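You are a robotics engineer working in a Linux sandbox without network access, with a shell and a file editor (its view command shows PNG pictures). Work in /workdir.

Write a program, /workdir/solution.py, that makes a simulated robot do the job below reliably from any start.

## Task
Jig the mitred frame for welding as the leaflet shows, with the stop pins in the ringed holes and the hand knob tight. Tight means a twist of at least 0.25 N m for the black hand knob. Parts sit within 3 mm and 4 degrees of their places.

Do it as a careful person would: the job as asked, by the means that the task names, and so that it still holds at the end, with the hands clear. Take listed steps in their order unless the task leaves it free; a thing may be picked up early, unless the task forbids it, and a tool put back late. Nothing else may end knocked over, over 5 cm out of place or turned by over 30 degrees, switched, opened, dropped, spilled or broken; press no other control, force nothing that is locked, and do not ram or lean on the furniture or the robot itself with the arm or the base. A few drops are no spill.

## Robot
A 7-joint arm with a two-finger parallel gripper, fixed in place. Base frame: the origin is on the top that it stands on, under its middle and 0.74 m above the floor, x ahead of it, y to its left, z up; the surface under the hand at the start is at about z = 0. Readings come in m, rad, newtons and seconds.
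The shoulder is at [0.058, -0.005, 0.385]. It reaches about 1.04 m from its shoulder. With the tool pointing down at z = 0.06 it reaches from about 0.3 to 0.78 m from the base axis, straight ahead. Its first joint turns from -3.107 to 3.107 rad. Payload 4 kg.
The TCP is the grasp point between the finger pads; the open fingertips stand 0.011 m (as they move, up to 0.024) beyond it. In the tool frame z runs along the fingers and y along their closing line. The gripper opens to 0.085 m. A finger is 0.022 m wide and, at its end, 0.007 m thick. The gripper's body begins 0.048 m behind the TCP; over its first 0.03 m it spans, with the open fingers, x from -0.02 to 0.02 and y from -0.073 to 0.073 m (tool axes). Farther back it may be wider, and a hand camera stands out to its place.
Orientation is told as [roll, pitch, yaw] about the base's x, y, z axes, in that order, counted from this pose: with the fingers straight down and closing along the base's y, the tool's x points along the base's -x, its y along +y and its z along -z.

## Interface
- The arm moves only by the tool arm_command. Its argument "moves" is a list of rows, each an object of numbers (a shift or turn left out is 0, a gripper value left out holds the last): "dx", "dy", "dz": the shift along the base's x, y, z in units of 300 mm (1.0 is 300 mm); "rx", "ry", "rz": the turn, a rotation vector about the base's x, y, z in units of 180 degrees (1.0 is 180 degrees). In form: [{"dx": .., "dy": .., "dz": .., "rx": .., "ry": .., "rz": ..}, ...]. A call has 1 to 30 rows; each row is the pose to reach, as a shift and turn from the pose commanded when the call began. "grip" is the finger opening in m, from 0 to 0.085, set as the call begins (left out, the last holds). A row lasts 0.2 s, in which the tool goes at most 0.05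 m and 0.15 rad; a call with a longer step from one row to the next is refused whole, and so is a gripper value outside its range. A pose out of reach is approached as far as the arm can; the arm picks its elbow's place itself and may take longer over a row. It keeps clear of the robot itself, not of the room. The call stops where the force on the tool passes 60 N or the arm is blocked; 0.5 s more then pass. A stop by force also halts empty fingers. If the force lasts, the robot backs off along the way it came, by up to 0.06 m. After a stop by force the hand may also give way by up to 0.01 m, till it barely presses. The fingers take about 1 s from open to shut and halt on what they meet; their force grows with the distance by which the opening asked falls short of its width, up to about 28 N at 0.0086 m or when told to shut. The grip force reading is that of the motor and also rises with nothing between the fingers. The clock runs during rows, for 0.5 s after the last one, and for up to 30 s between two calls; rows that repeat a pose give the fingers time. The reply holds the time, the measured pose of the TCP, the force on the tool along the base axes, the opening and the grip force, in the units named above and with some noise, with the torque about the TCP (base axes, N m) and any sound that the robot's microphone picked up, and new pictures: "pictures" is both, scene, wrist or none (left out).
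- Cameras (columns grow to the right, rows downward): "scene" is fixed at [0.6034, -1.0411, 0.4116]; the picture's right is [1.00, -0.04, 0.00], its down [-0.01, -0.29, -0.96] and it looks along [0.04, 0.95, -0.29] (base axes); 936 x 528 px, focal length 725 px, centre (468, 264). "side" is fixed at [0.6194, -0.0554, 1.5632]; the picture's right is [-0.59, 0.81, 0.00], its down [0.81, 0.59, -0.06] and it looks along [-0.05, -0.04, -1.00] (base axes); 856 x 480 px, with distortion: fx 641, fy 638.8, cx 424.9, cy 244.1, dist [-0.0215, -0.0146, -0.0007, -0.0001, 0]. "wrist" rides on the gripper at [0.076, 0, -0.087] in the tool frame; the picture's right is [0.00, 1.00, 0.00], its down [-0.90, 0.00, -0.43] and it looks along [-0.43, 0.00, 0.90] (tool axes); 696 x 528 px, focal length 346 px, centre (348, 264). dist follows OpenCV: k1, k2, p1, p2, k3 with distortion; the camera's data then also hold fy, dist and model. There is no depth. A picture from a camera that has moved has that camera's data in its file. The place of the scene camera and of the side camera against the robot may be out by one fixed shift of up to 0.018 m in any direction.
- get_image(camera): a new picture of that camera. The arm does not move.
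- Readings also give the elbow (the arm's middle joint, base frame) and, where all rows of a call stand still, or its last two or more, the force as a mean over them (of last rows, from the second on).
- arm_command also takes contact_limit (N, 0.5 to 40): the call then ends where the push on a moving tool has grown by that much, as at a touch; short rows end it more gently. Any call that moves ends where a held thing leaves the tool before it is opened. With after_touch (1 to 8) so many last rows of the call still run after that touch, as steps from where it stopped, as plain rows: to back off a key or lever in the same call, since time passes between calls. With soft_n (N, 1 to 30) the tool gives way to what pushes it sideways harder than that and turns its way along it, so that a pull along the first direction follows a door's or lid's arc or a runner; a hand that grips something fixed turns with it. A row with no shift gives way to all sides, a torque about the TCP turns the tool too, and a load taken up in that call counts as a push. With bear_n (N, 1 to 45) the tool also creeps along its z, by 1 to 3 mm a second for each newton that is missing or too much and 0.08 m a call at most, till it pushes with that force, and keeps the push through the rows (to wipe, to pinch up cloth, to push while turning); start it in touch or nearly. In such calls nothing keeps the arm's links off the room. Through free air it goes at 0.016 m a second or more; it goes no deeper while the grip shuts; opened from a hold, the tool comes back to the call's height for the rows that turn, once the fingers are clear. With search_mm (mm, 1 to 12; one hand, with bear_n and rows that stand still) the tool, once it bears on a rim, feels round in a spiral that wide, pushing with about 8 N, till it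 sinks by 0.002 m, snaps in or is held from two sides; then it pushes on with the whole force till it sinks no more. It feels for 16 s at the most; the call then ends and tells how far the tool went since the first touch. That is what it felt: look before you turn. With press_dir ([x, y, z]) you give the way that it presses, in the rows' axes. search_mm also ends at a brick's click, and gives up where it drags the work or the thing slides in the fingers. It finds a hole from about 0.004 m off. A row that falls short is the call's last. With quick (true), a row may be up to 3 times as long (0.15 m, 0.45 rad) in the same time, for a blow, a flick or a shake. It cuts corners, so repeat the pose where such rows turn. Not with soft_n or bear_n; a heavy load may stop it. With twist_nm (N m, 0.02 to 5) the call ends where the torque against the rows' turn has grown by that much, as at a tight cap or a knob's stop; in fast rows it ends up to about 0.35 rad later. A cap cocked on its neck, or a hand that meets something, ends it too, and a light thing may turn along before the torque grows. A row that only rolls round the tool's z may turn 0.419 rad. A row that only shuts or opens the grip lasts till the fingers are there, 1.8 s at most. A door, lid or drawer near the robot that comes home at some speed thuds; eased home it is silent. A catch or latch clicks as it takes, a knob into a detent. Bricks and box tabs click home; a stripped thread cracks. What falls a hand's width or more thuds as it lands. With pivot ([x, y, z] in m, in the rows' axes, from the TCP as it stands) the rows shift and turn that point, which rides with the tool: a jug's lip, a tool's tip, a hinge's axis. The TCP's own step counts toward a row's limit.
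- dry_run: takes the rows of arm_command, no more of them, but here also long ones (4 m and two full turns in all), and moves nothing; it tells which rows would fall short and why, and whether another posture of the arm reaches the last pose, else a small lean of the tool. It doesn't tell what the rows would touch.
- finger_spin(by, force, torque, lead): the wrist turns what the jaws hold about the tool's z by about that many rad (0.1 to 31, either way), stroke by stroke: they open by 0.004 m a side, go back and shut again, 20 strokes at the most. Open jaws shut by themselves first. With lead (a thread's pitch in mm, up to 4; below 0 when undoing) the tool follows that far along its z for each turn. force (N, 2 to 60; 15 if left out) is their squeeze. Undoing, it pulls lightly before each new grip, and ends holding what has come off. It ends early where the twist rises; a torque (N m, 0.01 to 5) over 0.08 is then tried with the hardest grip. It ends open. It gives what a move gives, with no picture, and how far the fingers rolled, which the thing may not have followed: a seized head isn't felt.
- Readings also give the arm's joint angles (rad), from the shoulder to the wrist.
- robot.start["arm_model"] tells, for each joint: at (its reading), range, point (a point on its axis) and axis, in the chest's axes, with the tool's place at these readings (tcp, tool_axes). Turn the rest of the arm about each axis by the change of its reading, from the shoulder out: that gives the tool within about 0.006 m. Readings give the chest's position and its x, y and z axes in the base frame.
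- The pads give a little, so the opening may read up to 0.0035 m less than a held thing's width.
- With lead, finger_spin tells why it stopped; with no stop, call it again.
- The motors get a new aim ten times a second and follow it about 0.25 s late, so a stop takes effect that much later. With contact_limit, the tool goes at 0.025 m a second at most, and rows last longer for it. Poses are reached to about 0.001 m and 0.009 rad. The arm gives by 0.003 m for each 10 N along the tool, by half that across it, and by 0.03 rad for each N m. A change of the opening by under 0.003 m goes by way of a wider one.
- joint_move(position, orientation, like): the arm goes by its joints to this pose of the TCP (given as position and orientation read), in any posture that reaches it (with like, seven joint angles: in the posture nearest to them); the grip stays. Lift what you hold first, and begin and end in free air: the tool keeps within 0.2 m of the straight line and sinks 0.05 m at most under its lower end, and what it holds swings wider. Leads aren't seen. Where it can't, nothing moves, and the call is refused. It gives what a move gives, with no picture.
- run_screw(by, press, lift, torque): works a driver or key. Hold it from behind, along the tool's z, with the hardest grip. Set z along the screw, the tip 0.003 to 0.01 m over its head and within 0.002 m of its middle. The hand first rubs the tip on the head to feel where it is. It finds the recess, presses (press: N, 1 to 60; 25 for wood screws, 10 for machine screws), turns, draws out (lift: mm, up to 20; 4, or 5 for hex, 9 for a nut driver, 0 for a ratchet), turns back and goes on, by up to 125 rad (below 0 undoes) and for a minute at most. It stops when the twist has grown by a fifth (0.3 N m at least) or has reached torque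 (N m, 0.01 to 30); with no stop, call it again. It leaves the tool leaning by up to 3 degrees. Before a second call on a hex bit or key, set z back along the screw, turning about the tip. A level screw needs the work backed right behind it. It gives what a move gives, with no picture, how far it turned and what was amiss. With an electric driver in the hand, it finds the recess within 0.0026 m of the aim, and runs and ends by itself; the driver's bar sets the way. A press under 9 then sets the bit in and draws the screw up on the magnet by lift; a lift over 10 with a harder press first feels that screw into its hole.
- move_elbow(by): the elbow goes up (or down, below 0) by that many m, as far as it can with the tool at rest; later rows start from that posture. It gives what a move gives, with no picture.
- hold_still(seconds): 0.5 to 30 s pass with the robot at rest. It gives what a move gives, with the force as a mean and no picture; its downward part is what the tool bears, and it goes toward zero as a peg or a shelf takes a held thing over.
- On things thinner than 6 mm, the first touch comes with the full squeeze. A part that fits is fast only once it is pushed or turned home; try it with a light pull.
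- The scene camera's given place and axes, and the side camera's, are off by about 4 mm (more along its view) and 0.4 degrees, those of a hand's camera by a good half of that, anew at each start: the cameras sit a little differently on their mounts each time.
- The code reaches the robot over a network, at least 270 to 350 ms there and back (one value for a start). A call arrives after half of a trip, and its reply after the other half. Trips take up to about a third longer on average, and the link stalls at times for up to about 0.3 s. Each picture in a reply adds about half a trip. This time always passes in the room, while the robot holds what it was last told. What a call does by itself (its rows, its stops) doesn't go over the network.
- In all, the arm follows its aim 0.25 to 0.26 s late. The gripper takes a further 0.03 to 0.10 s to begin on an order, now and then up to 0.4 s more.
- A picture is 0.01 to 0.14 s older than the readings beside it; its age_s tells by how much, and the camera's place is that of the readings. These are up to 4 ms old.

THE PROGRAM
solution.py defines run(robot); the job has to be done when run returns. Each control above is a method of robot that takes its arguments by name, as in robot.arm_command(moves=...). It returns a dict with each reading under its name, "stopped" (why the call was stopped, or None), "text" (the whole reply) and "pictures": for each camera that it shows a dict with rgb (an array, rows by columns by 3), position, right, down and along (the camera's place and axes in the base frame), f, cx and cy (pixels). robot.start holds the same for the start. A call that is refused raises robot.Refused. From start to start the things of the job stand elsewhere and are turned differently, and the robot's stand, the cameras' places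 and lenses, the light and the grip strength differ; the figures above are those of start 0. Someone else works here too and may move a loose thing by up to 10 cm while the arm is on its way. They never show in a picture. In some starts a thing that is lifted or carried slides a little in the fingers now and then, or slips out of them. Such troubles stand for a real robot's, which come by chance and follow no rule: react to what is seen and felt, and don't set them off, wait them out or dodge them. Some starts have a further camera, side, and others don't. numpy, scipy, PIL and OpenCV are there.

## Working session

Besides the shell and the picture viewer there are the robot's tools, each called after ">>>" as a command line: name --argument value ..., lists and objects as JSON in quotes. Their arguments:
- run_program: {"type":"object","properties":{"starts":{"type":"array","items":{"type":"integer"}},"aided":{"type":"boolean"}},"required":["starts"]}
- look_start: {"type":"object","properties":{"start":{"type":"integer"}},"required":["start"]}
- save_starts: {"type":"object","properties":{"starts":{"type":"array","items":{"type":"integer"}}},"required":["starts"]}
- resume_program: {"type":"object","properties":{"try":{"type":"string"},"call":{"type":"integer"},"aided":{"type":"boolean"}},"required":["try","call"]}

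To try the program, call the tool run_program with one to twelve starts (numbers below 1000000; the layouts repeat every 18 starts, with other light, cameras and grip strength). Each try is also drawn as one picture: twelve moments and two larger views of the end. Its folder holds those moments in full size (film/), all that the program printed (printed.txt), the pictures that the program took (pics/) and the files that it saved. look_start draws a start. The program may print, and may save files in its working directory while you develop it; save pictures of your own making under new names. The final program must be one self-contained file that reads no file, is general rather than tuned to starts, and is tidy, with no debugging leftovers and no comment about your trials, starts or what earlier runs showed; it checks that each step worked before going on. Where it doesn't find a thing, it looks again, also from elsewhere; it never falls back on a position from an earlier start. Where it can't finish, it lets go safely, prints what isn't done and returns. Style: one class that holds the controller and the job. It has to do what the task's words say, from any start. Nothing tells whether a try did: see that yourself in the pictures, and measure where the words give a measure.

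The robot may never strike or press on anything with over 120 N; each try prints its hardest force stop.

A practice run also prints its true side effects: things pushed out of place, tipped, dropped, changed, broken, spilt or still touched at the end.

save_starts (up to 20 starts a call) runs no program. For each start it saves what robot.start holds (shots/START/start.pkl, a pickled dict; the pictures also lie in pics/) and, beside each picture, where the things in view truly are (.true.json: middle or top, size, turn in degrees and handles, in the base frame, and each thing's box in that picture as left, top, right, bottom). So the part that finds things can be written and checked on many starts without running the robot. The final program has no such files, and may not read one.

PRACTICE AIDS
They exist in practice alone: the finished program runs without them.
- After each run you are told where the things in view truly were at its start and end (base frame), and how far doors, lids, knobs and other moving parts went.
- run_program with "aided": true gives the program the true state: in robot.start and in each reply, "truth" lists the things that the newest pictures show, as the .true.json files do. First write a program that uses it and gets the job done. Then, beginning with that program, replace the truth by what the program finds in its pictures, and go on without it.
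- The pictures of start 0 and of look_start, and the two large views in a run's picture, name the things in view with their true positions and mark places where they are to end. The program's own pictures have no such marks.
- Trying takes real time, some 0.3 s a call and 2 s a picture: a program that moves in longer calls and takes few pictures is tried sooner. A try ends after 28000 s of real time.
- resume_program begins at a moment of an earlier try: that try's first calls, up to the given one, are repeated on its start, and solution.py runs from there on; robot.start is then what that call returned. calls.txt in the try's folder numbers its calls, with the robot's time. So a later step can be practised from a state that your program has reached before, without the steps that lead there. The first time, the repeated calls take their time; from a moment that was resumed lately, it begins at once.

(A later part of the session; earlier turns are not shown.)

View /workdir/tmp/o.png

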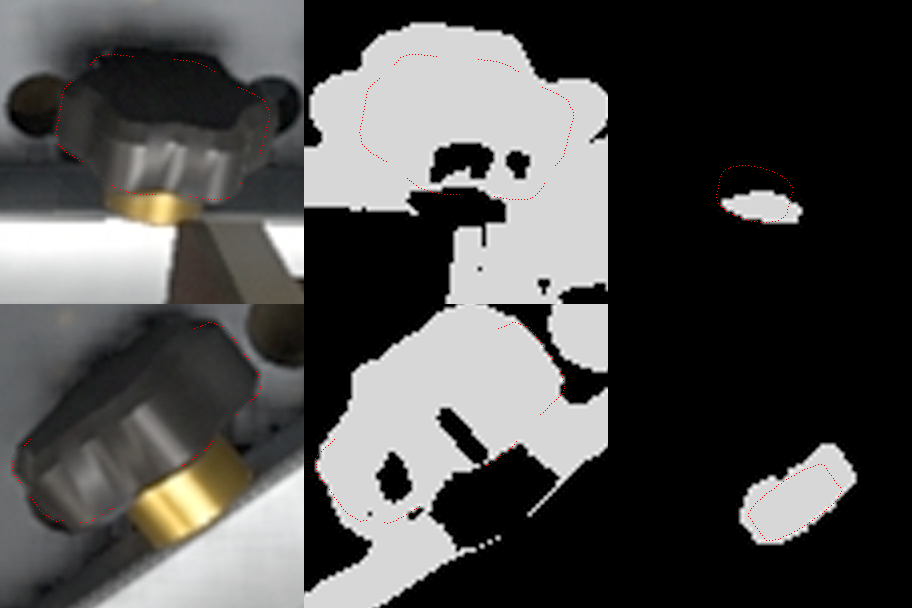

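```bash
cd /workdir; wc -l src/*.py; cat build.py; ls runs | tail -30
```

```text
  415 src/a_geometry.py
  259 src/b_vision.py
   34 src/c_class.py
  244 src/d_see.py
  139 src/e_move.py
  127 src/f_look.py
  536 src/g_job.py
 1754 total
import sys,dv
s=dv.source()
if 'final' not in sys.argv: s+=open('hooks.py').read()
for extra in sys.argv[1:]:
    if extra.endswith('.py'): s+=open(extra).read()
    if ':' in extra:
        run,call=extra.split(':')
        s+=f"""
_init0 = FrameJigger.__init__
def _init1(J, robot):
    if robot.start['time_s'] < 1: return _init0(J, robot)
    if 'wrist' not in (robot.start.get('pictures') or {{}}):
        robot.start = robot.arm_command(moves=[{{}}], pictures='wrist')
    _init0(J, robot)
    f = open('/workdir/runs/{run}/steps.pkl', 'rb')
    while True:
        calls, t, state = _pk.load(f)
        if calls == {call}: break
    vars(J).update(state); _S.calls += calls; _LIMIT.time += t
    FrameJigger.survey = FrameJigger.lay_out = lambda J: None
    globals().get('_DROP', {{}}).update(long=0, short=0, bridge=0)
FrameJigger.__init__ = _init1
"""
open('solution.py','w').write(s); compile(s,'solution.py','exec'); print(len(dv.source().splitlines()),'lines')
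010_start20
010_start21
010_start22
010_start23
010_start24
010_start25
010_start26
011_start19
011_start21
011_start22
011_start28
012_start21
012_start22
013_start21
013_start22
014_start18
014_start23
015_start36
015_start42
016_start36
016_start38
017_start38
017_start42
018_start54
018_start59
019_start77
019_start81
020_start37
020_start56
021_start56
```

```bash
cd /workdir; cat src/a_geometry.py src/c_class.py
```

```text
"""Jig a mitred frame for welding: six stop pins, four tubes, the clamp bridge and the hand knob.

Everything is found with the wrist camera by fitting the outlines of the known parts. Poses are
4 x 4 matrices in the base frame, lengths are in metres. A solid is (pose, half sizes, corner radius).
"""
from contextlib import suppress
from functools import lru_cache
from itertools import islice, product
from types import SimpleNamespace

import cv2
import numpy as np
from scipy.ndimage import binary_fill_holes, map_coordinates
from scipy.optimize import minimize
from scipy.spatial.transform import Rotation

X, Y, Z = np.eye(3)


# ---------------------------------------------------------------- geometry

def frame(axes=np.eye(3), origin=(0, 0, 0)):
    pose = np.eye(4)
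    pose[:3, :3], pose[:3, 3] = axes, origin
    return pose


def shift(x=0.0, y=0.0, z=0.0):
    return frame(origin=(x, y, z))


def turn(vector):
    return frame(cv2.Rodrigues(np.asarray(vector, float))[0])


def inverse(pose):
    return frame(pose[:3, :3].T, -pose[:3, :3].T @ pose[:3, 3])


def apply(pose, points):
    return points @ pose[:3, :3].T + pose[:3, 3]


def spins(count):
    return [turn(Z * angle) for angle in np.linspace(0, 2 * np.pi, count, endpoint=False)]


def unit(vector):
    return vector / (np.linalg.norm(vector, axis=-1, keepdims=True) + 1e-12)


def difference(start, end):
    """The shift and the rotation vector, in base axes, that take one pose to the other."""
    return np.r_[end[:3, 3] - start[:3, 3], Rotation.from_matrix(end[:3, :3] @ start[:3, :3].T).as_rotvec()]


def moved(pose, step):
    """The pose after a shift and a turn about its own origin, both in base axes."""
    return frame(turn(step[3:])[:3, :3] @ pose[:3, :3], pose[:3, 3] + step[:3])


def tilt_between(a, b):
    """The shortest rotation vector that takes direction a to direction b."""
    axis = np.cross(a, b)
    return unit(axis) * np.arctan2(np.linalg.norm(axis), a @ b)


def ranked(costs):
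    """The flat indices of the finite costs, least first."""
    return np.argsort(costs, None)[:np.isfinite(costs).sum()]


def heading(vector):
    return np.arctan2(vector[1], vector[0])


def box(low, high, round_=False):
    half = np.abs(np.subtract(high, low)) / 2
    return shift(*np.add(low, high) / 2), half, half[0] if round_ else 0.0


def post(radius, low, high, x=0.0, y=0.0):
    return box((x - radius, y - radius, low), (x + radius, y + radius, high), True)


def placed(pose, solids):
    return [(pose @ own, half, radius) for own, half, radius in solids]


def skin(solids, spacing):
    """Points all over the surfaces of the solids."""
    points = []
    for pose, half, radius in solids:
        ticks = [np.linspace(-h, h, int(np.ceil(2 * h / spacing)) + 1) for h in half]
        grid = np.stack(np.meshgrid(*ticks), -1).reshape(-1, 3)
        grid = grid[np.isclose(np.abs(grid), half).any(1)]
        if radius:
            grid[:, :2] *= radius / np.maximum(np.hypot(grid[:, :1], grid[:, 1:2]), radius)
        points.append(apply(pose, grid))
    return np.vstack(points)


def distance(points, solids):
    """The signed distance from each point to the nearest of the solids."""
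    nearest = np.full(points.shape[:-1], np.inf)
    for pose, half, radius in solids:
        x, y, z = np.moveaxis(np.abs((points - pose[:3, 3]) @ pose[:3, :3]) - half + (radius, radius, 0), -1, 0)
        side = np.hypot(np.maximum(x, 0), np.maximum(y, 0)) + np.minimum(np.maximum(x, y), 0) - radius
        gap = np.hypot(np.maximum(side, 0), np.maximum(z, 0)) + np.minimum(np.maximum(side, z), 0)
        nearest = np.minimum(nearest, gap)
    return nearest


def clearance(points, solids, floor, enough=0.03):
    """The least room, counted up to enough, that points keep beyond their own margins from the solids and the floor."""
    points, margins = points[:, :3], points[:, 3]
    least = min(enough, np.min(points[:, 2] - floor - margins))
    low, high = points.min(0), points.max(0)
    for solid in solids:
        centre, extent = solid[0][:3, 3], np.abs(solid[0][:3, :3]) @ solid[1] + max(least, 0) + margins.max()
        if (centre + extent > low).all() and (centre - extent < high).all():
            near = np.flatnonzero(points[:, 2] < centre[2] + extent[2])
            near = near[(np.abs(points[near, :2] - centre[:2]) < extent[:2]).all(1)]
            least = np.min(distance(points[near], [solid]) - margins[near], initial=least)
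    return least


def rough_room(tools, opening, solids, floor):
    """The room that a sparse sample of the hand keeps from the solids and the floor, at each of many poses close together."""
    points = hand_skin(round(opening, 3))
    points = points[points[:, 2] > -0.12][::13]
    cloud = points[:, :3] @ tools[:, :3, :3].transpose(0, 2, 1) + tools[:, None, :3, 3]
    near = [solid for solid in solids if distance(tools[:, :3, 3], [solid]).min() < 0.1]
    return (np.minimum(distance(cloud, near), cloud[..., 2] - floor) - points[:, 3]).min(1)


def blocked(eye, points, solids):
    """Which points are hidden from the eye by one of the solids."""
    hidden = np.zeros(len(points), bool)
    for pose, half, _ in solids:
        start = apply(inverse(pose), eye)
        ray = apply(inverse(pose), points) - start + 1e-12
        a, b = (-half - start) / ray, (half - start) / ray
        enter, leave = np.minimum(a, b).max(1), np.maximum(a, b).min(1)
        hidden |= (enter < leave) & (enter < 0.995) & (leave > 0)
    return hidden


def lathe(*profile):
    """The corner points of a convex body of revolution, from (radius, height) pairs."""
    angles = np.linspace(0, 2 * np.pi, 32, endpoint=False)
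    return np.array([(r * np.cos(a), r * np.sin(a), z) for r, z in profile for a in angles])


def lobes(first):
    """The corner points of every other lobe of the knob's star-shaped head, from that angle on."""
    angles = np.radians(np.add.outer((0, 120, 240), np.linspace(-30, 30, 9)).ravel() + first)
    rim = (0.0197 + 0.0017 * np.cos(6 * angles)) * np.exp(1j * angles)
    return np.array([(scale * point.real, scale * point.imag, z) for point in rim
                     for scale, z in ((0.95, 0.0005), (1, 0.003), (1, 0.012), (0.94, 0.014))])


def face(x, y, z):
    """The corners of a level rectangle at height z."""
    return np.array(list(product((-x, x), (-y, y), [z])))


def mitred(length):
    """The top face of a tube, whose long side faces +y. Its other faces mirror the table and show poorly."""
    return np.array([(end * (length / 2 - 0.0125 + y), y, 0.0123) for y in (-0.0113, 0.0113) for end in (-1, 1)])


# ---------------------------------------------------------------- the robot and the parts

SHOULDER = np.array([0.06, 0.0, 0.385])
UPPER_ARM, FOREARM, WRIST_TO_TCP = 0.4212, 0.3144, 0.3095
DOWN = np.diag([-1.0, 1.0, -1.0, 1.0])
OUTWARD = DOWN @ turn(Z * np.pi)
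STAND = [box((-0.095, -0.127, 0.065), (0.118, 0.218, 0.101)), post(0.12, 0.0, 0.065),
         post(0.05, 0.1, 0.44, x=0.06), post(0.045, 0.1, 0.115, -0.055, 0.173), post(0.027, 0.1, 1.0, -0.055, 0.173)]
PADS = shift(z=0.012)


def fingertip(opening):
    """How far the fingertips stand beyond the TCP."""
    return float(np.interp(opening, (0.025, 0.05, 0.07, 0.085), (0.024, 0.0212, 0.0165, 0.011)))


def finger_solids(opening):
    """The pads and the links that carry them, in the tool frame."""
    tip, face = fingertip(opening), opening / 2
    inner, outer = np.array([face + 0.0073, tip - 0.0435]), np.array([face + 0.0253, tip - 0.051])
    knee = np.array([0.0553, -0.0636]) + np.array([0.0087, -0.0239]) * opening / 0.085
    solids = [box((-0.011, face, tip - 0.005), (0.011, face + 0.007, tip)),
              box((-0.011, face, tip - 0.038), (0.011, face + 0.0135, tip - 0.005))]
    for start, end, wide in ((inner, outer, 0.0135), (inner, (0.0127, -0.077), 0.0195),
                             (outer, knee, 0.0135), (knee, (0.0306, -0.0836), 0.0135)):
        link = shift(0, *start) @ turn(X * heading(end - start))
        solids += placed(link, [box((-wide, -0.006, -0.007), (wide, np.hypot(*(end - start)) + 0.006, 0.007))])
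    return solids + placed(turn(Z * np.pi), solids) + [box((-0.02, -0.037, -0.078), (0.02, 0.037, -0.048))]


HAND_BODY = [box((-0.038, -0.045, -0.1), (0.038, 0.045, -0.078)), post(0.046, -0.33, -0.1),
             box((-0.056, -0.019, -0.119), (-0.033, 0.019, -0.079)), box((0.035, -0.022, -0.118), (0.1, 0.022, -0.08)),
             box((0.035, -0.046, -0.162), (0.077, 0.046, -0.14))]



@lru_cache(maxsize=32)
def hand_skin(opening):
    """Points on the hand in the tool frame, each with the room that it should keep as a fourth value."""
    points = np.r_[skin(finger_solids(opening)[:2], 0.005), skin(finger_solids(opening)[6:8], 0.005),
                   skin(finger_solids(opening), 0.012), skin(HAND_BODY, 0.018)]
    return np.c_[points, np.clip(-0.1 * points[:, 2], 0, 0.009)]


def polar(tools):
    """Tool poses as the arm feels them: the wrist's azimuth and radius about the shoulder, the TCP's
    height, the sines of the tool's lean outward and sideways, and its roll from camera outward."""
    along, facing = tools[..., :3, 2], tools[..., :3, 0]
    wrist = tools[..., :3, 3] - WRIST_TO_TCP * along - SHOULDER
    facing = facing + (along - Z) * facing[..., 2:] / (1.000001 - along[..., 2:])
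    wrist, lean, facing = (v[..., 0] + 1j * v[..., 1] for v in (wrist, along, facing))
    lean = np.where(along[..., 2] < 0, lean * np.abs(wrist) / wrist, 1)
    return np.stack([np.angle(wrist), np.abs(wrist), tools[..., 2, 3], lean.real, lean.imag, np.angle(facing / wrist)], -1)


def from_polar(azimuth, radius, height, out, side, roll):
    lean = tilt_between(-Z, np.array([out, side, -np.sqrt(1 - out ** 2 - side ** 2)]))
    return (shift(*SHOULDER[:2]) @ turn(Z * azimuth) @ shift(radius + WRIST_TO_TCP * out, WRIST_TO_TCP * side, height)
            @ turn(lean) @ turn(Z * roll) @ OUTWARD)


def strain(tools):
    """How awkward tool poses are for the arm with its elbow up; infinite where it can't take them."""
    _, radius, height, out, side, roll = np.moveaxis(polar(tools), -1, 0)
    lean = np.minimum(np.hypot(out, side), 1)
    down = np.sqrt(1 - lean ** 2)
    rise = height + WRIST_TO_TCP * down - SHOULDER[2]
    reach = np.hypot(radius, rise)
    slope = np.arctan2(rise, radius) - np.arccos(
        np.clip((FOREARM ** 2 + reach ** 2 - UPPER_ARM ** 2) / (2 * FOREARM * reach), -1, 1))
    straight = out * np.cos(slope) - down * np.sin(slope)
    spare = np.minimum(np.minimum(0.727 - reach, reach - 0.252), radius - 0.2)
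    able = (spare > 0) & (np.abs(roll) < 2.85) & (lean < 0.8) & (straight > -0.3)
    return np.where(able, lean + 0.015 * roll ** 4 + 0.5 * np.exp(-np.abs(spare) / 0.012), np.inf)


def effort(start, end):
    """The length of a move; a turn of 3 rad takes as long as a shift of 1 m."""
    step = difference(start, end)
    return max(np.linalg.norm(step[:3]), np.linalg.norm(step[3:]) / 3)


def leg(start, end, stride, eased=False):
    """The poses, at most a stride apart, that lead from one polar place to another."""
    rough = [from_polar(*place) for place in np.linspace(start, end, 7)]
    length = 6 * max(map(effort, rough, rough[1:]))
    shares = np.linspace(0, 1, 2 + int(length * (1.5 if eased else 1) / stride))[1:]
    return [from_polar(*(start + (end - start) * (t * t * (3 - 2 * t) if eased else t))) for t in shares]


PLATE_TOP = 0.042
FLOORS = (0.0, PLATE_TOP, PLATE_TOP + 0.025)
RINGED_HOLES = np.array([(-0.1, 0.1), (0.1, 0.1), (0.15, 0.0), (-0.15, 0.0), (-0.1, -0.1), (0.1, -0.1)])
LEAFLET_FACE = shift(0, -0.021, 0.1325) @ turn(X * np.radians(60))


def model(colour, hulls, solids, count=1, floors=FLOORS[:2]):
    """A kind of thing: its colour, the convex pieces of its outline, its solids and the heights it may stand at."""
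    core = np.linspace(hulls[0].mean(0), hulls[0], 10)[1:-1].reshape(-1, 3)
    return SimpleNamespace(colour=colour, hulls=hulls, solids=solids, skin=skin(solids, 0.006), core=core,
                           count=count, floors=floors)


MODELS = {
    'plate': model('ring', [lathe((0.0165, 0.0)) + (x, y, 0) for x, y in RINGED_HOLES],
                   [box((-0.175, -0.125, -0.0125), (0.175, 0.125, 0)), post(0.004, 0, 0.049)]
                   + [post(0.016, -PLATE_TOP, 0, x, y) for x in (-0.15, 0.15) for y in (-0.1, 0.1)]),
    'rack': model('brown', [face(0.0825, 0.055, 0.011)], [box((-0.0825, -0.055, -0.011), (0.0825, 0.055, 0.011))]),
    'leaflet': model('pale', [apply(LEAFLET_FACE, face(0.21, 0.152, 0))],
                     placed(LEAFLET_FACE, [box((-0.212, -0.155, -0.12), (0.212, 0.155, 0.002))])),
    'pin': model('brass', [lathe((0.0125, -0.01), (0.0125, 0.024), (0.009, 0.03)),
                           lathe((0.0058, -0.03), (0.0077, -0.0283), (0.0077, -0.01))],
                 [post(0.0125, -0.01, 0.03), post(0.0078, -0.03, -0.01)], 6, (0.0, 0.004, 0.022, PLATE_TOP)),
    'long': model('steel', [mitred(0.273)], [box((-0.124, -0.0125, -0.0125), (0.124, 0.0125, 0.0125)),
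                                            box((-0.135, 0.004, -0.0125), (0.135, 0.0125, 0.0125))], 2, FLOORS),
    'short': model('steel', [mitred(0.173)], [box((-0.074, -0.0125, -0.0125), (0.074, 0.0125, 0.0125)),
                                             box((-0.085, 0.004, -0.0125), (0.085, 0.0125, 0.0125))], 2, FLOORS),
    'bridge': model('red', [face(0.084, 0.015, 0.005)], [box((-0.084, -0.015, -0.005), (0.084, 0.015, 0.005))],
                    floors=(0.012, *FLOORS)),
    'knob': model('black', [lobes(0), lobes(60)], [post(0.0215, 0, 0.014), post(0.01, -0.014, 0)]),
}

ON_EDGE = {up: model('red', [face(0.084, 0.005, 0.015 if up else -0.015)[:, [0, 2, 1]]], MODELS['bridge'].solids)
           for up in (True, False)}
CRADLE = [box((-0.058, -0.019, -0.017), (0.058, 0.019, -0.011))] + [
    box((x - 0.009, -0.024, -0.017), (x + 0.009, 0.024, -0.005)) for x in (-0.05, 0.05)]

# The ways in which a thing rests: its footprint, two heights that it fills, and its possible poses there.
EITHER_WAY = [shift(z=0.0125), shift(z=0.0125) @ turn(Z * np.pi)]
RESTS = {
    'rack': [((0.165, 0.11), (0.022,), [shift(z=0.011)])],
    'pin': [((0.025, 0.025), (0.03, 0.05), [shift(z=0.03)]),
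            ((0.025, 0.025), (0.008, 0.03), [shift(z=0.01), shift(z=0.03) @ turn(X * np.pi)]),
            ((0.055, 0.022), (0.009, 0.016), [pose @ turn(Y * np.pi / 2) for pose in EITHER_WAY])],
    'long': [((0.25, 0.025), (0.0245,), EITHER_WAY)],
    'short': [((0.15, 0.025), (0.0245,), EITHER_WAY)],
    'bridge': [((0.168, 0.03), (0.0215,), [shift(z=0.017)]), ((0.168, 0.03), (0.0095,), [shift(z=0.005)]),
               ((0.168, 0.01), (0.0295,), [shift(z=0.015) @ turn(X * np.pi / 2)])],
    'knob': [((0.038, 0.038), (0.024,), [shift(z=0.014) @ spin for spin in spins(18)[:3]]
              + [spin @ shift(-0.005, 0, height) @ turn(Y * np.radians(tilt)) @ spins(12)[1]
                 for spin in spins(12) for tilt, height in ((55, 0.016), (90, 0.0195))]),
             ((0.038, 0.038), (0.011,), [shift(z=0.014) @ turn(X * np.pi) @ spin for spin in spins(18)[:3]])],
}
PARTS = ('pin', 'long', 'short', 'bridge', 'knob')
TUBES = ('long', 'short')
SEEN_IN_HAND = ('pin', 'bridge')
LEVEL = (0.02, 0.02, 1e-5, 1e-4, 1e-4, 0.2)
FREE = (0.02, 0.02, 0.004, 0.15, 0.15, 0.2)
PITCHED = (0.02, 0.02, 0.004, 0.002, 0.15, 0.2)
IN_HAND = (0.003, 0.0002, 0.002, 0.002, 0.08, 0.002)


def tumbled(kind, pose):
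    """Whether this is the knob tipped onto its rim or lying on its head."""
    return kind == 'knob' and pose[2, 2] < 0.8


def levelled(kind, pose):
    """The pose turned to the nearest way of resting on a level top."""
    up = pose[2, :3]
    if kind == 'pin' and abs(up[2]) < 0.7:
        return frame(turn(Z * heading(pose[:3, 2]))[:3, :3] @ turn(Y * np.pi / 2)[:3, :3], pose[:3, 3])
    axis = 1 if kind == 'bridge' and abs(up[1]) > abs(up[2]) else 2
    return moved(pose, np.r_[0, 0, 0, tilt_between(pose[:3, axis] * np.sign(up[axis]), Z)])


def shape_at(kind, pose):
    """The model of a part at this pose: a bridge that stands on its edge shows its narrow face."""
    return ON_EDGE[pose[2, 1] > 0] if kind == 'bridge' and abs(pose[2, 1]) > 0.7 else MODELS[kind]



def grips(width, points, pitches, depths, rolls={0: 0}, bases=(np.eye(4),)):
    """Ways to hold a part: (tool pose in the part's frame, width held, the open fingers' gap to it, how poor it is).

    The choices come as {value: cost}; depth is how far the held point lies beyond the TCP.
    """
    return [(shift(*point) @ base @ turn(X * np.radians(roll)) @ turn(Y * np.radians(pitch)) @ OUTWARD @ shift(z=-depth),
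             width, gap, points[point] + pitches[pitch] + depths[depth] + rolls[roll] + GAPS[gap])
            for point, base, pitch, depth, roll, gap in product(points, bases, pitches, depths, rolls, GAPS)]


def both_ways(costs):
    return {sign * value: cost for value, cost in costs.items() for sign in (1, -1)}


def along(axis, costs):
    return {tuple(axis * place): cost for place, cost in costs.items()}


def handling(ways, turns, rests, slots, slot_turns, way_in, leeway=(0.003, 0.003, 0.003), play=0.003):
    """How a kind of part is gripped and fitted.

    turns are those that leave it looking the same, and rests the ways to set it down. way_in lists the
    (outward, up) offsets from its slot by which it is brought in; from the last of them it goes straight
    down. leeway is how far it may sit from its slot, and play how far the opening may be from the width held.
    """
    tools, widths, gaps, costs = map(np.array, zip(*ways))
    return SimpleNamespace(tools=tools, widths=widths, openings=np.round(widths + 2 * gaps, 3), costs=costs,
                           turns=np.array(turns), rests=rests, slots=slots, slot_turns=slot_turns, way_in=way_in,
                           leeway=np.array(leeway), play=play)


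GAPS = {0.009: 0, 0.006: 0.15, 0.0035: 0.6}
PITCHES = both_ways({0: 0, 7: 0.02, 14: 0.04, 21: 0.06, 28: 0.1, 35: 0.2})
ROLLS = both_ways({0: 0, 6: 0.35, 12: 0.8})
STEEP = both_ways({45: 0.3, 60: 0.3, 75: 0.25, 90: 0.2, 105: 0.25, 120: 0.3, 135: 0.3})
SIDEWAYS = [turn(X * np.pi / 2), turn(-X * np.pi / 2)]
HANDLING = {
    'pin': handling(
        grips(0.025, along(Z, {0.012: 0, 0.021: 0.25, 0.002: 0.4, -0.005: 0.7}), {**PITCHES, **STEEP},
              {0.01: 0, 0.017: 0.2, 0.021: 0.4})
        + grips(0.0155, along(Z, {-0.023: 1.2}), STEEP, {0.017: 0, 0.021: 0.2})
        + grips(0.06, along(X, both_ways({0: 1.0, 0.007: 1.4})), both_ways({0: 0, 20: 0.1}), {0.013: 0, 0.016: 0.2}, ROLLS,
                SIDEWAYS),
        spins(24), [shift(z=0.03), shift(z=0.0125) @ turn(Y * np.pi / 2)],
        [shift(x, y, 0.01) for x, y in RINGED_HOLES], spins(16), [(0, 0.04), (0, 0.023)]),
    'long': handling(
        grips(0.025, along(X, both_ways({0: 0, 0.012: 0.15, 0.024: 0.4})), PITCHES, {0.0165: 0, 0.02: 0.2}, bases=spins(2)),
        spins(1), [shift(z=0.0125)], [spin @ shift(0, 0.075, 0.0125) for spin in spins(2)], spins(1),
        [(-0.003, 0.054), (-0.002, 0.005), (0, 0.003)], (0.0011, 0.0012, 0.003)),
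    'short': handling(
        grips(0.025, along(X, both_ways({0.03: 0, 0.038: 0.3, 0.015: 0.5, 0: 0.5})), PITCHES, {0.0165: 0, 0.02: 0.2}, bases=spins(2)),
        spins(1), [shift(z=0.0125)], [spin @ shift(0, 0.1247, 0.0125) for spin in spins(4)[1::2]], spins(1),
        [(0, 0.054), (0, 0.044)], (0.0014, 0.0014, 0.003)),
    'bridge': handling(
        grips(0.03, along(X, both_ways({0: 0.1, 0.012: 0, 0.024: 0.05, 0.032: 0.3})), PITCHES,
              {0.0175: 0, 0.02: 0.2, 0.0225: 0.6}, ROLLS)
        + grips(0.01, along(X, both_ways({0: 0.1, 0.015: 0.1, 0.03: 0.3})), PITCHES, {0.025: 0, 0.029: 0.3}, bases=SIDEWAYS),
        spins(2), [shift(z=0.005), shift(z=0.0152) @ turn(X * np.radians(55))], [spins(4)[1] @ shift(z=0.03)], spins(2), [(0, 0.04), (0, 0.027)]),
    'knob': handling(
        grips(0.041, along(Z, {0.007: 0}), PITCHES, {0.014: 0, 0.019: 0.2, 0.0215: 0.7}, ROLLS)
        + grips(0.041, along(Z, {0.007: 0.3, 0.003: 0.4}), STEEP, {0.014: 0, 0.018: 0.2, 0.0215: 0.4}),
        spins(24), [shift(z=0.014), shift(z=0.0205) @ turn(Y * np.pi / 2)],
        [spins(4)[1] @ shift(z=0.058)], spins(2), [(0, 0.022), (0, 0.008)], play=0.006),
}
KNOB_HOME = 0.049
STAND_OFF = 0.055
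RELEASE = 0.012
SET_DOWN = [(0, 0.03), (0, 0.006)]
STANCES = np.array([frame(from_polar(0, 0, 0, *stance)[:3, :3]) for stance in
                    product(np.linspace(-0.6, 0.75, 19), np.linspace(-0.4, 0.4, 5), np.radians(range(-150, 151, 15)))])
TRIES, STEPS = 7, 50

class Trouble(Exception):
    """A step didn't go as planned."""


class FrameJigger:
    """Drives the arm, keeps a model of the bench, and does the job."""

    def __init__(self, robot):
        self.robot = robot
        self.reading = robot.start
        picture = robot.start['pictures']['wrist']
        axes = Rotation.from_matrix(np.column_stack([picture[k] for k in ('right', 'down', 'along')]))
        self.mount = inverse(self.pose) @ frame(axes.as_matrix(), picture['position'])
        self.tint = None
        self.plate = None
        self.table = 0.0
        self.fixtures = {'stand': STAND}
        self.parts = []
        self.failures = []
        self.doubts = []
        self.held = None
        self.hold = None
        self.width = None
        self.engaged = False
        self.scans = 0
        self.nudges = 0

    @property
    def pose(self):
        """The measured pose of the TCP."""
        axes = Rotation.from_euler('xyz', self.reading['orientation']).as_matrix()
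        return frame(axes, self.reading['position']) @ DOWN
```

```bash
cd /workdir; cat src/b_vision.py
```

```text
# ---------------------------------------------------------------- vision

def log_colours(rgb):
    """Log red/green, log blue/green and log green: the first two don't change with shade."""
    red, green, blue = np.moveaxis(np.log(cv2.GaussianBlur(rgb.astype(np.float32), (0, 0), 0.7) + 6), -1, 0)
    return red - green, blue - green, green


def table_tint(pictures):
    """The commonest tint among the well lit pixels, which is that of the table."""
    redness, blueness, light = np.concatenate([np.reshape(log_colours(rgb[::4, ::4]), (3, -1)) for rgb in pictures], 1)
    tints = np.c_[redness, blueness][light > np.log(70)]
    counts, reds, blues = np.histogram2d(*tints.T, bins=50, range=((-0.4, 0.6), (-0.8, 0.2)))
    i, j = np.unravel_index(np.argmax(cv2.blur(counts, (3, 3))), counts.shape)
    return np.median(tints[np.hypot(*(tints - (reds[i], blues[j])).T) < 0.08], 0)


def colour_maps(rgb, tint, plate):
    """For each colour of thing a mask of its pixels, and a map that falls off at its edges.

    Within the pixels of the plate, grey things are told by how they differ from it.
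    """
    redness, blueness, light = log_colours(rgb)
    lit, white, creamy = light > np.log(22), light > np.log(225), blueness < min(-0.08, tint[1] + 0.15)
    redness, blueness = redness - tint[0], blueness - tint[1]
    table = (np.hypot(redness, blueness) < 0.07) & (light > np.log(60))
    light = light - (np.median(light[table]) if table.sum() > 2000 else np.log(160))
    grey = (blueness > 0.12) & (redness < -0.045)
    glare = creamy & (rgb[..., 1] > np.where(light > 0.3, 228, 244))
    brass = ((blueness < -0.16) | glare) & (redness < 0.28) & lit
    sheen = cv2.GaussianBlur(blueness - redness + 0.3 * light, (0, 0), 0.8)
    bare = plate * np.clip((sheen - np.median(sheen[plate])) / 0.15 + 1.3, 0, 1) if plate.any() else 0.0
    shaded = plate & (light < np.percentile(light[plate], 35) + 0.45) if plate.any() else plate
    black, steel = (grey | (light < -1.3)) & (bare < 0.5), grey & (light > -0.7)
    hub = binary_fill_holes(brass | (light > 0.25) & ~grey & ~table)
    masks = {'table': table, 'brass': brass | (binary_fill_holes(brass) & white), 'steel': steel, 'bright': steel & ~shaded,
             'black': black, 'hub': hub, 'knob': black | hub, 'pale': grey & (light > -0.35),
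             'red': (redness > 0.33) & (blueness > -0.3) & lit, 'ring': (blueness < 0.13) & (light > -0.7),
             'brown': (blueness > 0.055) & (np.abs(redness - 0.05) < 0.12) & (light > -1.5)}
    greyness = np.clip(blueness / 0.25, 0, 1)
    return masks, dict(masks, steel=np.float16(greyness + 1.5 * light), black=np.float16(greyness - 1.8 * light - bare),
                       red=np.float16(masks['red'] * np.clip(2 + light, 0, 1.5)))


def project(view, points):
    """Pixel places and depths of points; those behind the camera land far outside the picture."""
    local = apply(inverse(view.eye), points)
    depth = local[..., 2:]
    return np.where(depth > 0.01, view.centre + view.f * local[..., :2] / np.maximum(depth, 0.01), -1e5), depth[..., 0]


def sample(image, pixels):
    """The nearest pixels' values, and 0 outside the picture."""
    u, v = np.moveaxis(np.rint(pixels).astype(int), -1, 0)
    inside = (u >= 0) & (u < image.shape[1]) & (v >= 0) & (v < image.shape[0])
    return image[np.where(inside, v, 0), np.where(inside, u, 0)] * inside


def covered(view, solids, grow=2):
    """The pixels that the solids cover."""
    mask = np.zeros(view.rgb.shape[:2], np.uint8)
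    for solid in solids:
        pixels, depth = project(view, skin([solid], max(solid[1].max() / 4, 0.008)))
        if (depth > 0.01).sum() > 2:
            cv2.fillConvexPoly(mask, cv2.convexHull(np.rint(pixels[depth > 0.01]).astype(np.int32)), 1)
    return cv2.dilate(mask, np.ones((2 * grow + 1, 2 * grow + 1), np.uint8)) > 0


def apart(view, solids):
    """The view with the pixels that show the solids left out."""
    return SimpleNamespace(**{**vars(view), 'clear': view.clear & ~covered(view, solids, 1)})


def votes(view, colour, lookalikes, screens):
    """+1 where a pixel has the colour, -1 where it hasn't, and 0 where it can't tell."""
    coloured = view.masks[colour]
    unsure = ~view.clear | covered(view, lookalikes) | (covered(view, screens) & ~coloured)
    return np.where(unsure, 0, np.where(coloured, 1, -1)).astype(np.int8)


def evidence(views, ballots, points):
    """The mean vote, from -1 to 1, of the views that can tell about each point."""
    cast = np.array([sample(ballot, project(view, points)[0]) for view, ballot in zip(views, ballots)])
    return cast.sum(0) / np.maximum(np.abs(cast).sum(0), 1)


def ring_centres(view, height):
    """Where the yellow rings in a view lie, if they lie at that height."""
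    contours, links = cv2.findContours(view.masks['brass'].astype(np.uint8), cv2.RETR_CCOMP, cv2.CHAIN_APPROX_NONE)
    centres = []
    for contour, link in zip(contours, links[0] if contours else ()):
        if link[2] >= 0:
            rays = np.c_[(contour[:, 0] - view.centre) / view.f, np.ones(len(contour))] @ view.eye[:3, :3].T
            rim = view.eye[:2, 3] + rays[:, :2] * (height - view.eye[2, 3]) / rays[:, 2:]
            if np.abs(np.hypot(*(rim - rim.mean(0)).T) - 0.0165).max() < 0.004:
                centres.append(rim.mean(0))
    return centres


def lattice(low, high, cell):
    """A grid of level places, indexed by x and then y."""
    return np.stack(np.meshgrid(*(np.arange(a, b, cell) for a, b in zip(low, high)), indexing='ij'), -1)


def inset(polygon, places):
    """How far inside a convex polygon the places lie."""
    outward = unit((np.roll(polygon, -1, 0) - polygon)[:, ::-1] * (1, -1))
    return np.min(np.sum(polygon * outward, 1) - places[..., :2] @ outward.T, -1)


def footprints(views, ballots, size, heights, area, near=None, cell=0.003):
    """Yield level poses in the area, best first, at which a prism of that size and span of heights fits the votes."""
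    low, high = area.min(0), area.max(0)
    if near is not None:
        low, high = np.clip(near - 0.17, low, high), np.clip(near + 0.17, low, high)
    grid = lattice(low - size[0] / 2, high + size[0] / 2, cell)
    found = np.min([evidence(views, ballots, np.insert(grid, 2, z, -1)) for z in heights], 0)
    half = np.array(size) / 2
    stride = max(1, int(half[1] / cell / 4) + 1)
    seeds = np.argwhere(cv2.blur(found, (2 * stride + 1,) * 2)[::stride, ::stride] > 0.3) * stride
    seeds = seeds[inset(area, grid[seeds[:, 0], seeds[:, 1]]) > 0.035]
    along, across = np.linspace(-1, 1, 4 + int(half[0] / half[1])), np.linspace(-1, 1, 4)
    inside = np.array(list(product(along, across))) * (half - min(0.35 * half[1], 0.007))
    around = np.array([(a, s) for a in along for s in (-1, 1)] + [(s, a) for a in 2 * list(across) for s in (-1, 1)])
    around = np.where(np.abs(around) == 1, around * (half + 0.008), around * half)
    yaws = np.linspace(0, np.pi, 1 if size[0] == size[1] else int(half[0] / 0.0025), endpoint=False)
    scores = np.zeros((len(seeds), len(yaws)))
    for i, yaw in enumerate(yaws):
        axes = turn(Z * yaw)[:2, :2].T / cell
        scores[:, i] = (sample(found.T, seeds[:, None] + inside @ axes).mean(1)
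                        - 0.7 * np.maximum(sample(found.T, seeds[:, None] + around @ axes), 0).mean(1))
    places = grid[seeds[:, 0], seeds[:, 1]]
    while scores.size and scores.max() > 0.35:
        seed, i = np.unravel_index(scores.argmax(), scores.shape)
        pose = shift(*places[seed]) @ turn(Z * yaws[i])
        scores[(np.abs((places - places[seed]) @ pose[:2, :2]) < half + 0.005).all(1)] = 0
        yield pose


def outline(view, hulls, pose, spacing=3.0):
    """Points along the outline of a thing in the picture, and the outward pixel normals there."""
    shapes = []
    for hull in hulls:
        corners = apply(pose, hull)
        pixels, depth = project(view, corners)
        if depth.min() < 0.011:
            return np.zeros((0, 3)), np.zeros((0, 2))
        order = cv2.convexHull(pixels.astype(np.float32), returnPoints=False)[:, 0]
        order = np.r_[order, order[0]]
        sides = np.diff(pixels[order], axis=0)
        shapes.append((corners[order], pixels[order][:-1], np.hypot(*sides.T), unit(sides[:, ::-1] * (1, -1))))
    points, normals = [], []
    for shape in shapes:
        corners, _, lengths, outward = shape
        run = np.r_[0, np.cumsum(lengths)]
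        at = np.arange(spacing / 2, run[-1], max(spacing, run[-1] / 400))
        side = np.searchsorted(run, at) - 1
        here = corners[side] + ((at - run[side]) / lengths[side])[:, None] * (corners[side + 1] - corners[side])
        free = np.ones(len(at), bool)
        for other in shapes:
            if other is not shape:
                free &= ((project(view, here)[0][:, None] - other[1]) * other[3]).sum(-1).max(1) > 1.5
        points.append(here[free])
        normals.append(outward[side][free])
    return np.vstack(points), np.vstack(normals)


def edges(view, hulls, colour, pose, reach, screens):
    """Seek the real edge across the expected outline.

    Gives the visible outline points, the direction in space in which each shows a shift, how far
    off the edge was found (nan where none was), the size of a pixel there, and the visible share.
    """
    points, normals = outline(view, hulls, pose)
    pixels, depth = project(view, points)
    seen = sample(view.clear, pixels - 4 * normals) & sample(view.clear, pixels + 4 * normals)
    seen[seen] = ~blocked(view.eye[:3, 3], points[seen], screens)
    points, normals, pixels, grain = points[seen], normals[seen], pixels[seen], depth[seen] / view.f
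    if not seen.any():
        return points, points, grain, grain, 0.0

    def profile(image, offsets):
        places = pixels[:, None] + offsets[..., None] * normals[:, None]
        return map_coordinates(image, (places[..., 1], places[..., 0]), np.float32, order=1, mode='nearest')

    span = max(2.5, reach / np.median(grain))
    offsets = np.arange(-span - 2.5, span + 2.75, 0.5)
    level = profile(view.maps[colour].astype(np.float32), offsets[None])
    drop = (level[:, :-10] + level[:, 2:-8] - level[:, 8:-2] - level[:, 10:]) / 2
    best = np.argmax(drop * (1 - 0.35 * np.abs(offsets[5:-5]) / span), 1)
    found = drop[np.arange(len(best)), best] > 0.5
    offset = offsets[5:-5][best]
    near = np.arange(-2.5, 2.6, 0.5)
    for _ in range(2):
        colours = np.stack([profile(view.rgb[..., c], offset[:, None] + near) for c in range(3)], -1)
        change = unit(colours[:, -3:].sum(1) - colours[:, :3].sum(1))
        slope = np.maximum(np.sum(np.diff(colours, axis=1) * change[:, None], -1), 1e-3) ** 2
        offset = offset + slope @ (near[1:] - 0.25) / slope.sum(1)
    lean = np.sum(normals * (pixels - view.centre), 1) / view.f
    directions = np.c_[normals, -lean] @ view.eye[:3, :3].T
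    return points, directions, np.where(found, offset * grain, np.nan), grain, seen.mean()


def robust_step(rows, misses, grain, reach, spread, so_far):
    """The least squares step for edge misses, blind to outliers and held by a prior of that spread."""
    found = np.isfinite(misses)
    rows, misses, noise = rows[found], misses[found], 1.5 * grain[found]
    width, step = np.maximum(reach / 3, 0.7 * grain[found]), np.zeros(len(spread))
    for _ in range(4):
        weighted = rows.T / (noise ** 2 * (1 + ((misses - rows @ step) / width) ** 2) ** 2)
        step = np.linalg.solve(weighted @ rows + np.diag(spread ** -2.0), weighted @ misses - so_far / spread ** 2)
    return step


def fit(views, hulls, colour, pose, spread, reach=0.006, screens=(), axes=np.eye(3)):
    """Fit a thing's outline to the pictures; spread is the prior on its shift and turn along the axes.

    Gives the pose, the share of the visible outline that lies on edges, and how many views' worth was visible.
    """
    total, spread = np.zeros(6), np.array(spread, float)
    for within in np.geomspace(reach, 0.0015, 5):
        found = [edges(view, hulls, colour, pose, within, screens) for view in views]
        points, directions, misses, grain = (np.concatenate([one[i] for one in found]) for i in range(4))
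        rows = np.c_[directions @ axes, np.cross(points - pose[:3, 3], directions) @ axes]
        step = robust_step(rows, misses, grain, within, spread, total)
        total += step
        pose = moved(pose, np.r_[axes @ step[:3], axes @ step[3:]])
    on_edge = 1 / (1 + ((np.nan_to_num(misses, nan=1.0) - rows @ step) / np.maximum(1.5 * grain, 0.0012)) ** 4)
    return pose, on_edge.sum() / max(len(on_edge), 1), sum(one[4] for one in found)



def end_share(views, hulls, pose, screens):
    """The share of a tube's two ends that lies on edges; an end out of sight counts half."""
    found = [edges(view, hulls, 'steel', pose, 0.003, screens) for view in views]
    points, directions, misses = (np.concatenate([one[i] for one in found]) for i in range(3))
    x, y, _ = apply(inverse(pose), points).T
    sharp = np.abs(misses) < 0.0015 * np.abs(directions @ pose[:3, 0])
    ends = [sharp[(x * end > 0) & (np.abs(y) < 0.008)] for end in (1, -1)]
    return np.mean([end.mean() if len(end) > 3 else 0.5 for end in ends])


def by_mitres(views, kind, pose, screens):
    """A tube's pose moved onto its mitred ends, which show sharply even as the thin seams of the closed frame."""
    offsets, ys, drops = np.linspace(-0.008, 0.008, 65), np.linspace(-0.007, 0.007, 8)[:, None], np.zeros((2, 61))
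    for (row, end), view in product(enumerate((1, -1)), views):
        xs = end * (MODELS[kind].hulls[0][:, 0].max() - 0.0113 + ys + offsets)
        points = apply(pose, np.stack(np.broadcast_arrays(xs, ys, 0.0123), -1))
        pixels = project(view, points)[0]
        seen = sample(view.clear, pixels).all(1) & ~blocked(view.eye[:3, 3], points[:, 24], screens)
        light = np.log(20 + map_coordinates(view.rgb[..., 1], (pixels[..., 1], pixels[..., 0]), np.float32, order=1))
        drops[row] += np.sum((light[:, :-4] - light[:, 4:])[seen], 0) / len(ys)
    drops = np.maximum(drops - 0.03, 0)
    drops /= drops.max(1, keepdims=True) + 0.2
    front, back = np.meshgrid(offsets[2:-2], offsets[2:-2], indexing='ij')
    x, y = (front - back) / 2, -(front + back) / 2
    best = np.argmax(drops[0][:, None] + drops[1] - (x / 0.015) ** 2 - (y / 0.004) ** 2)
    return pose @ shift(x.flat[best], y.flat[best])
```

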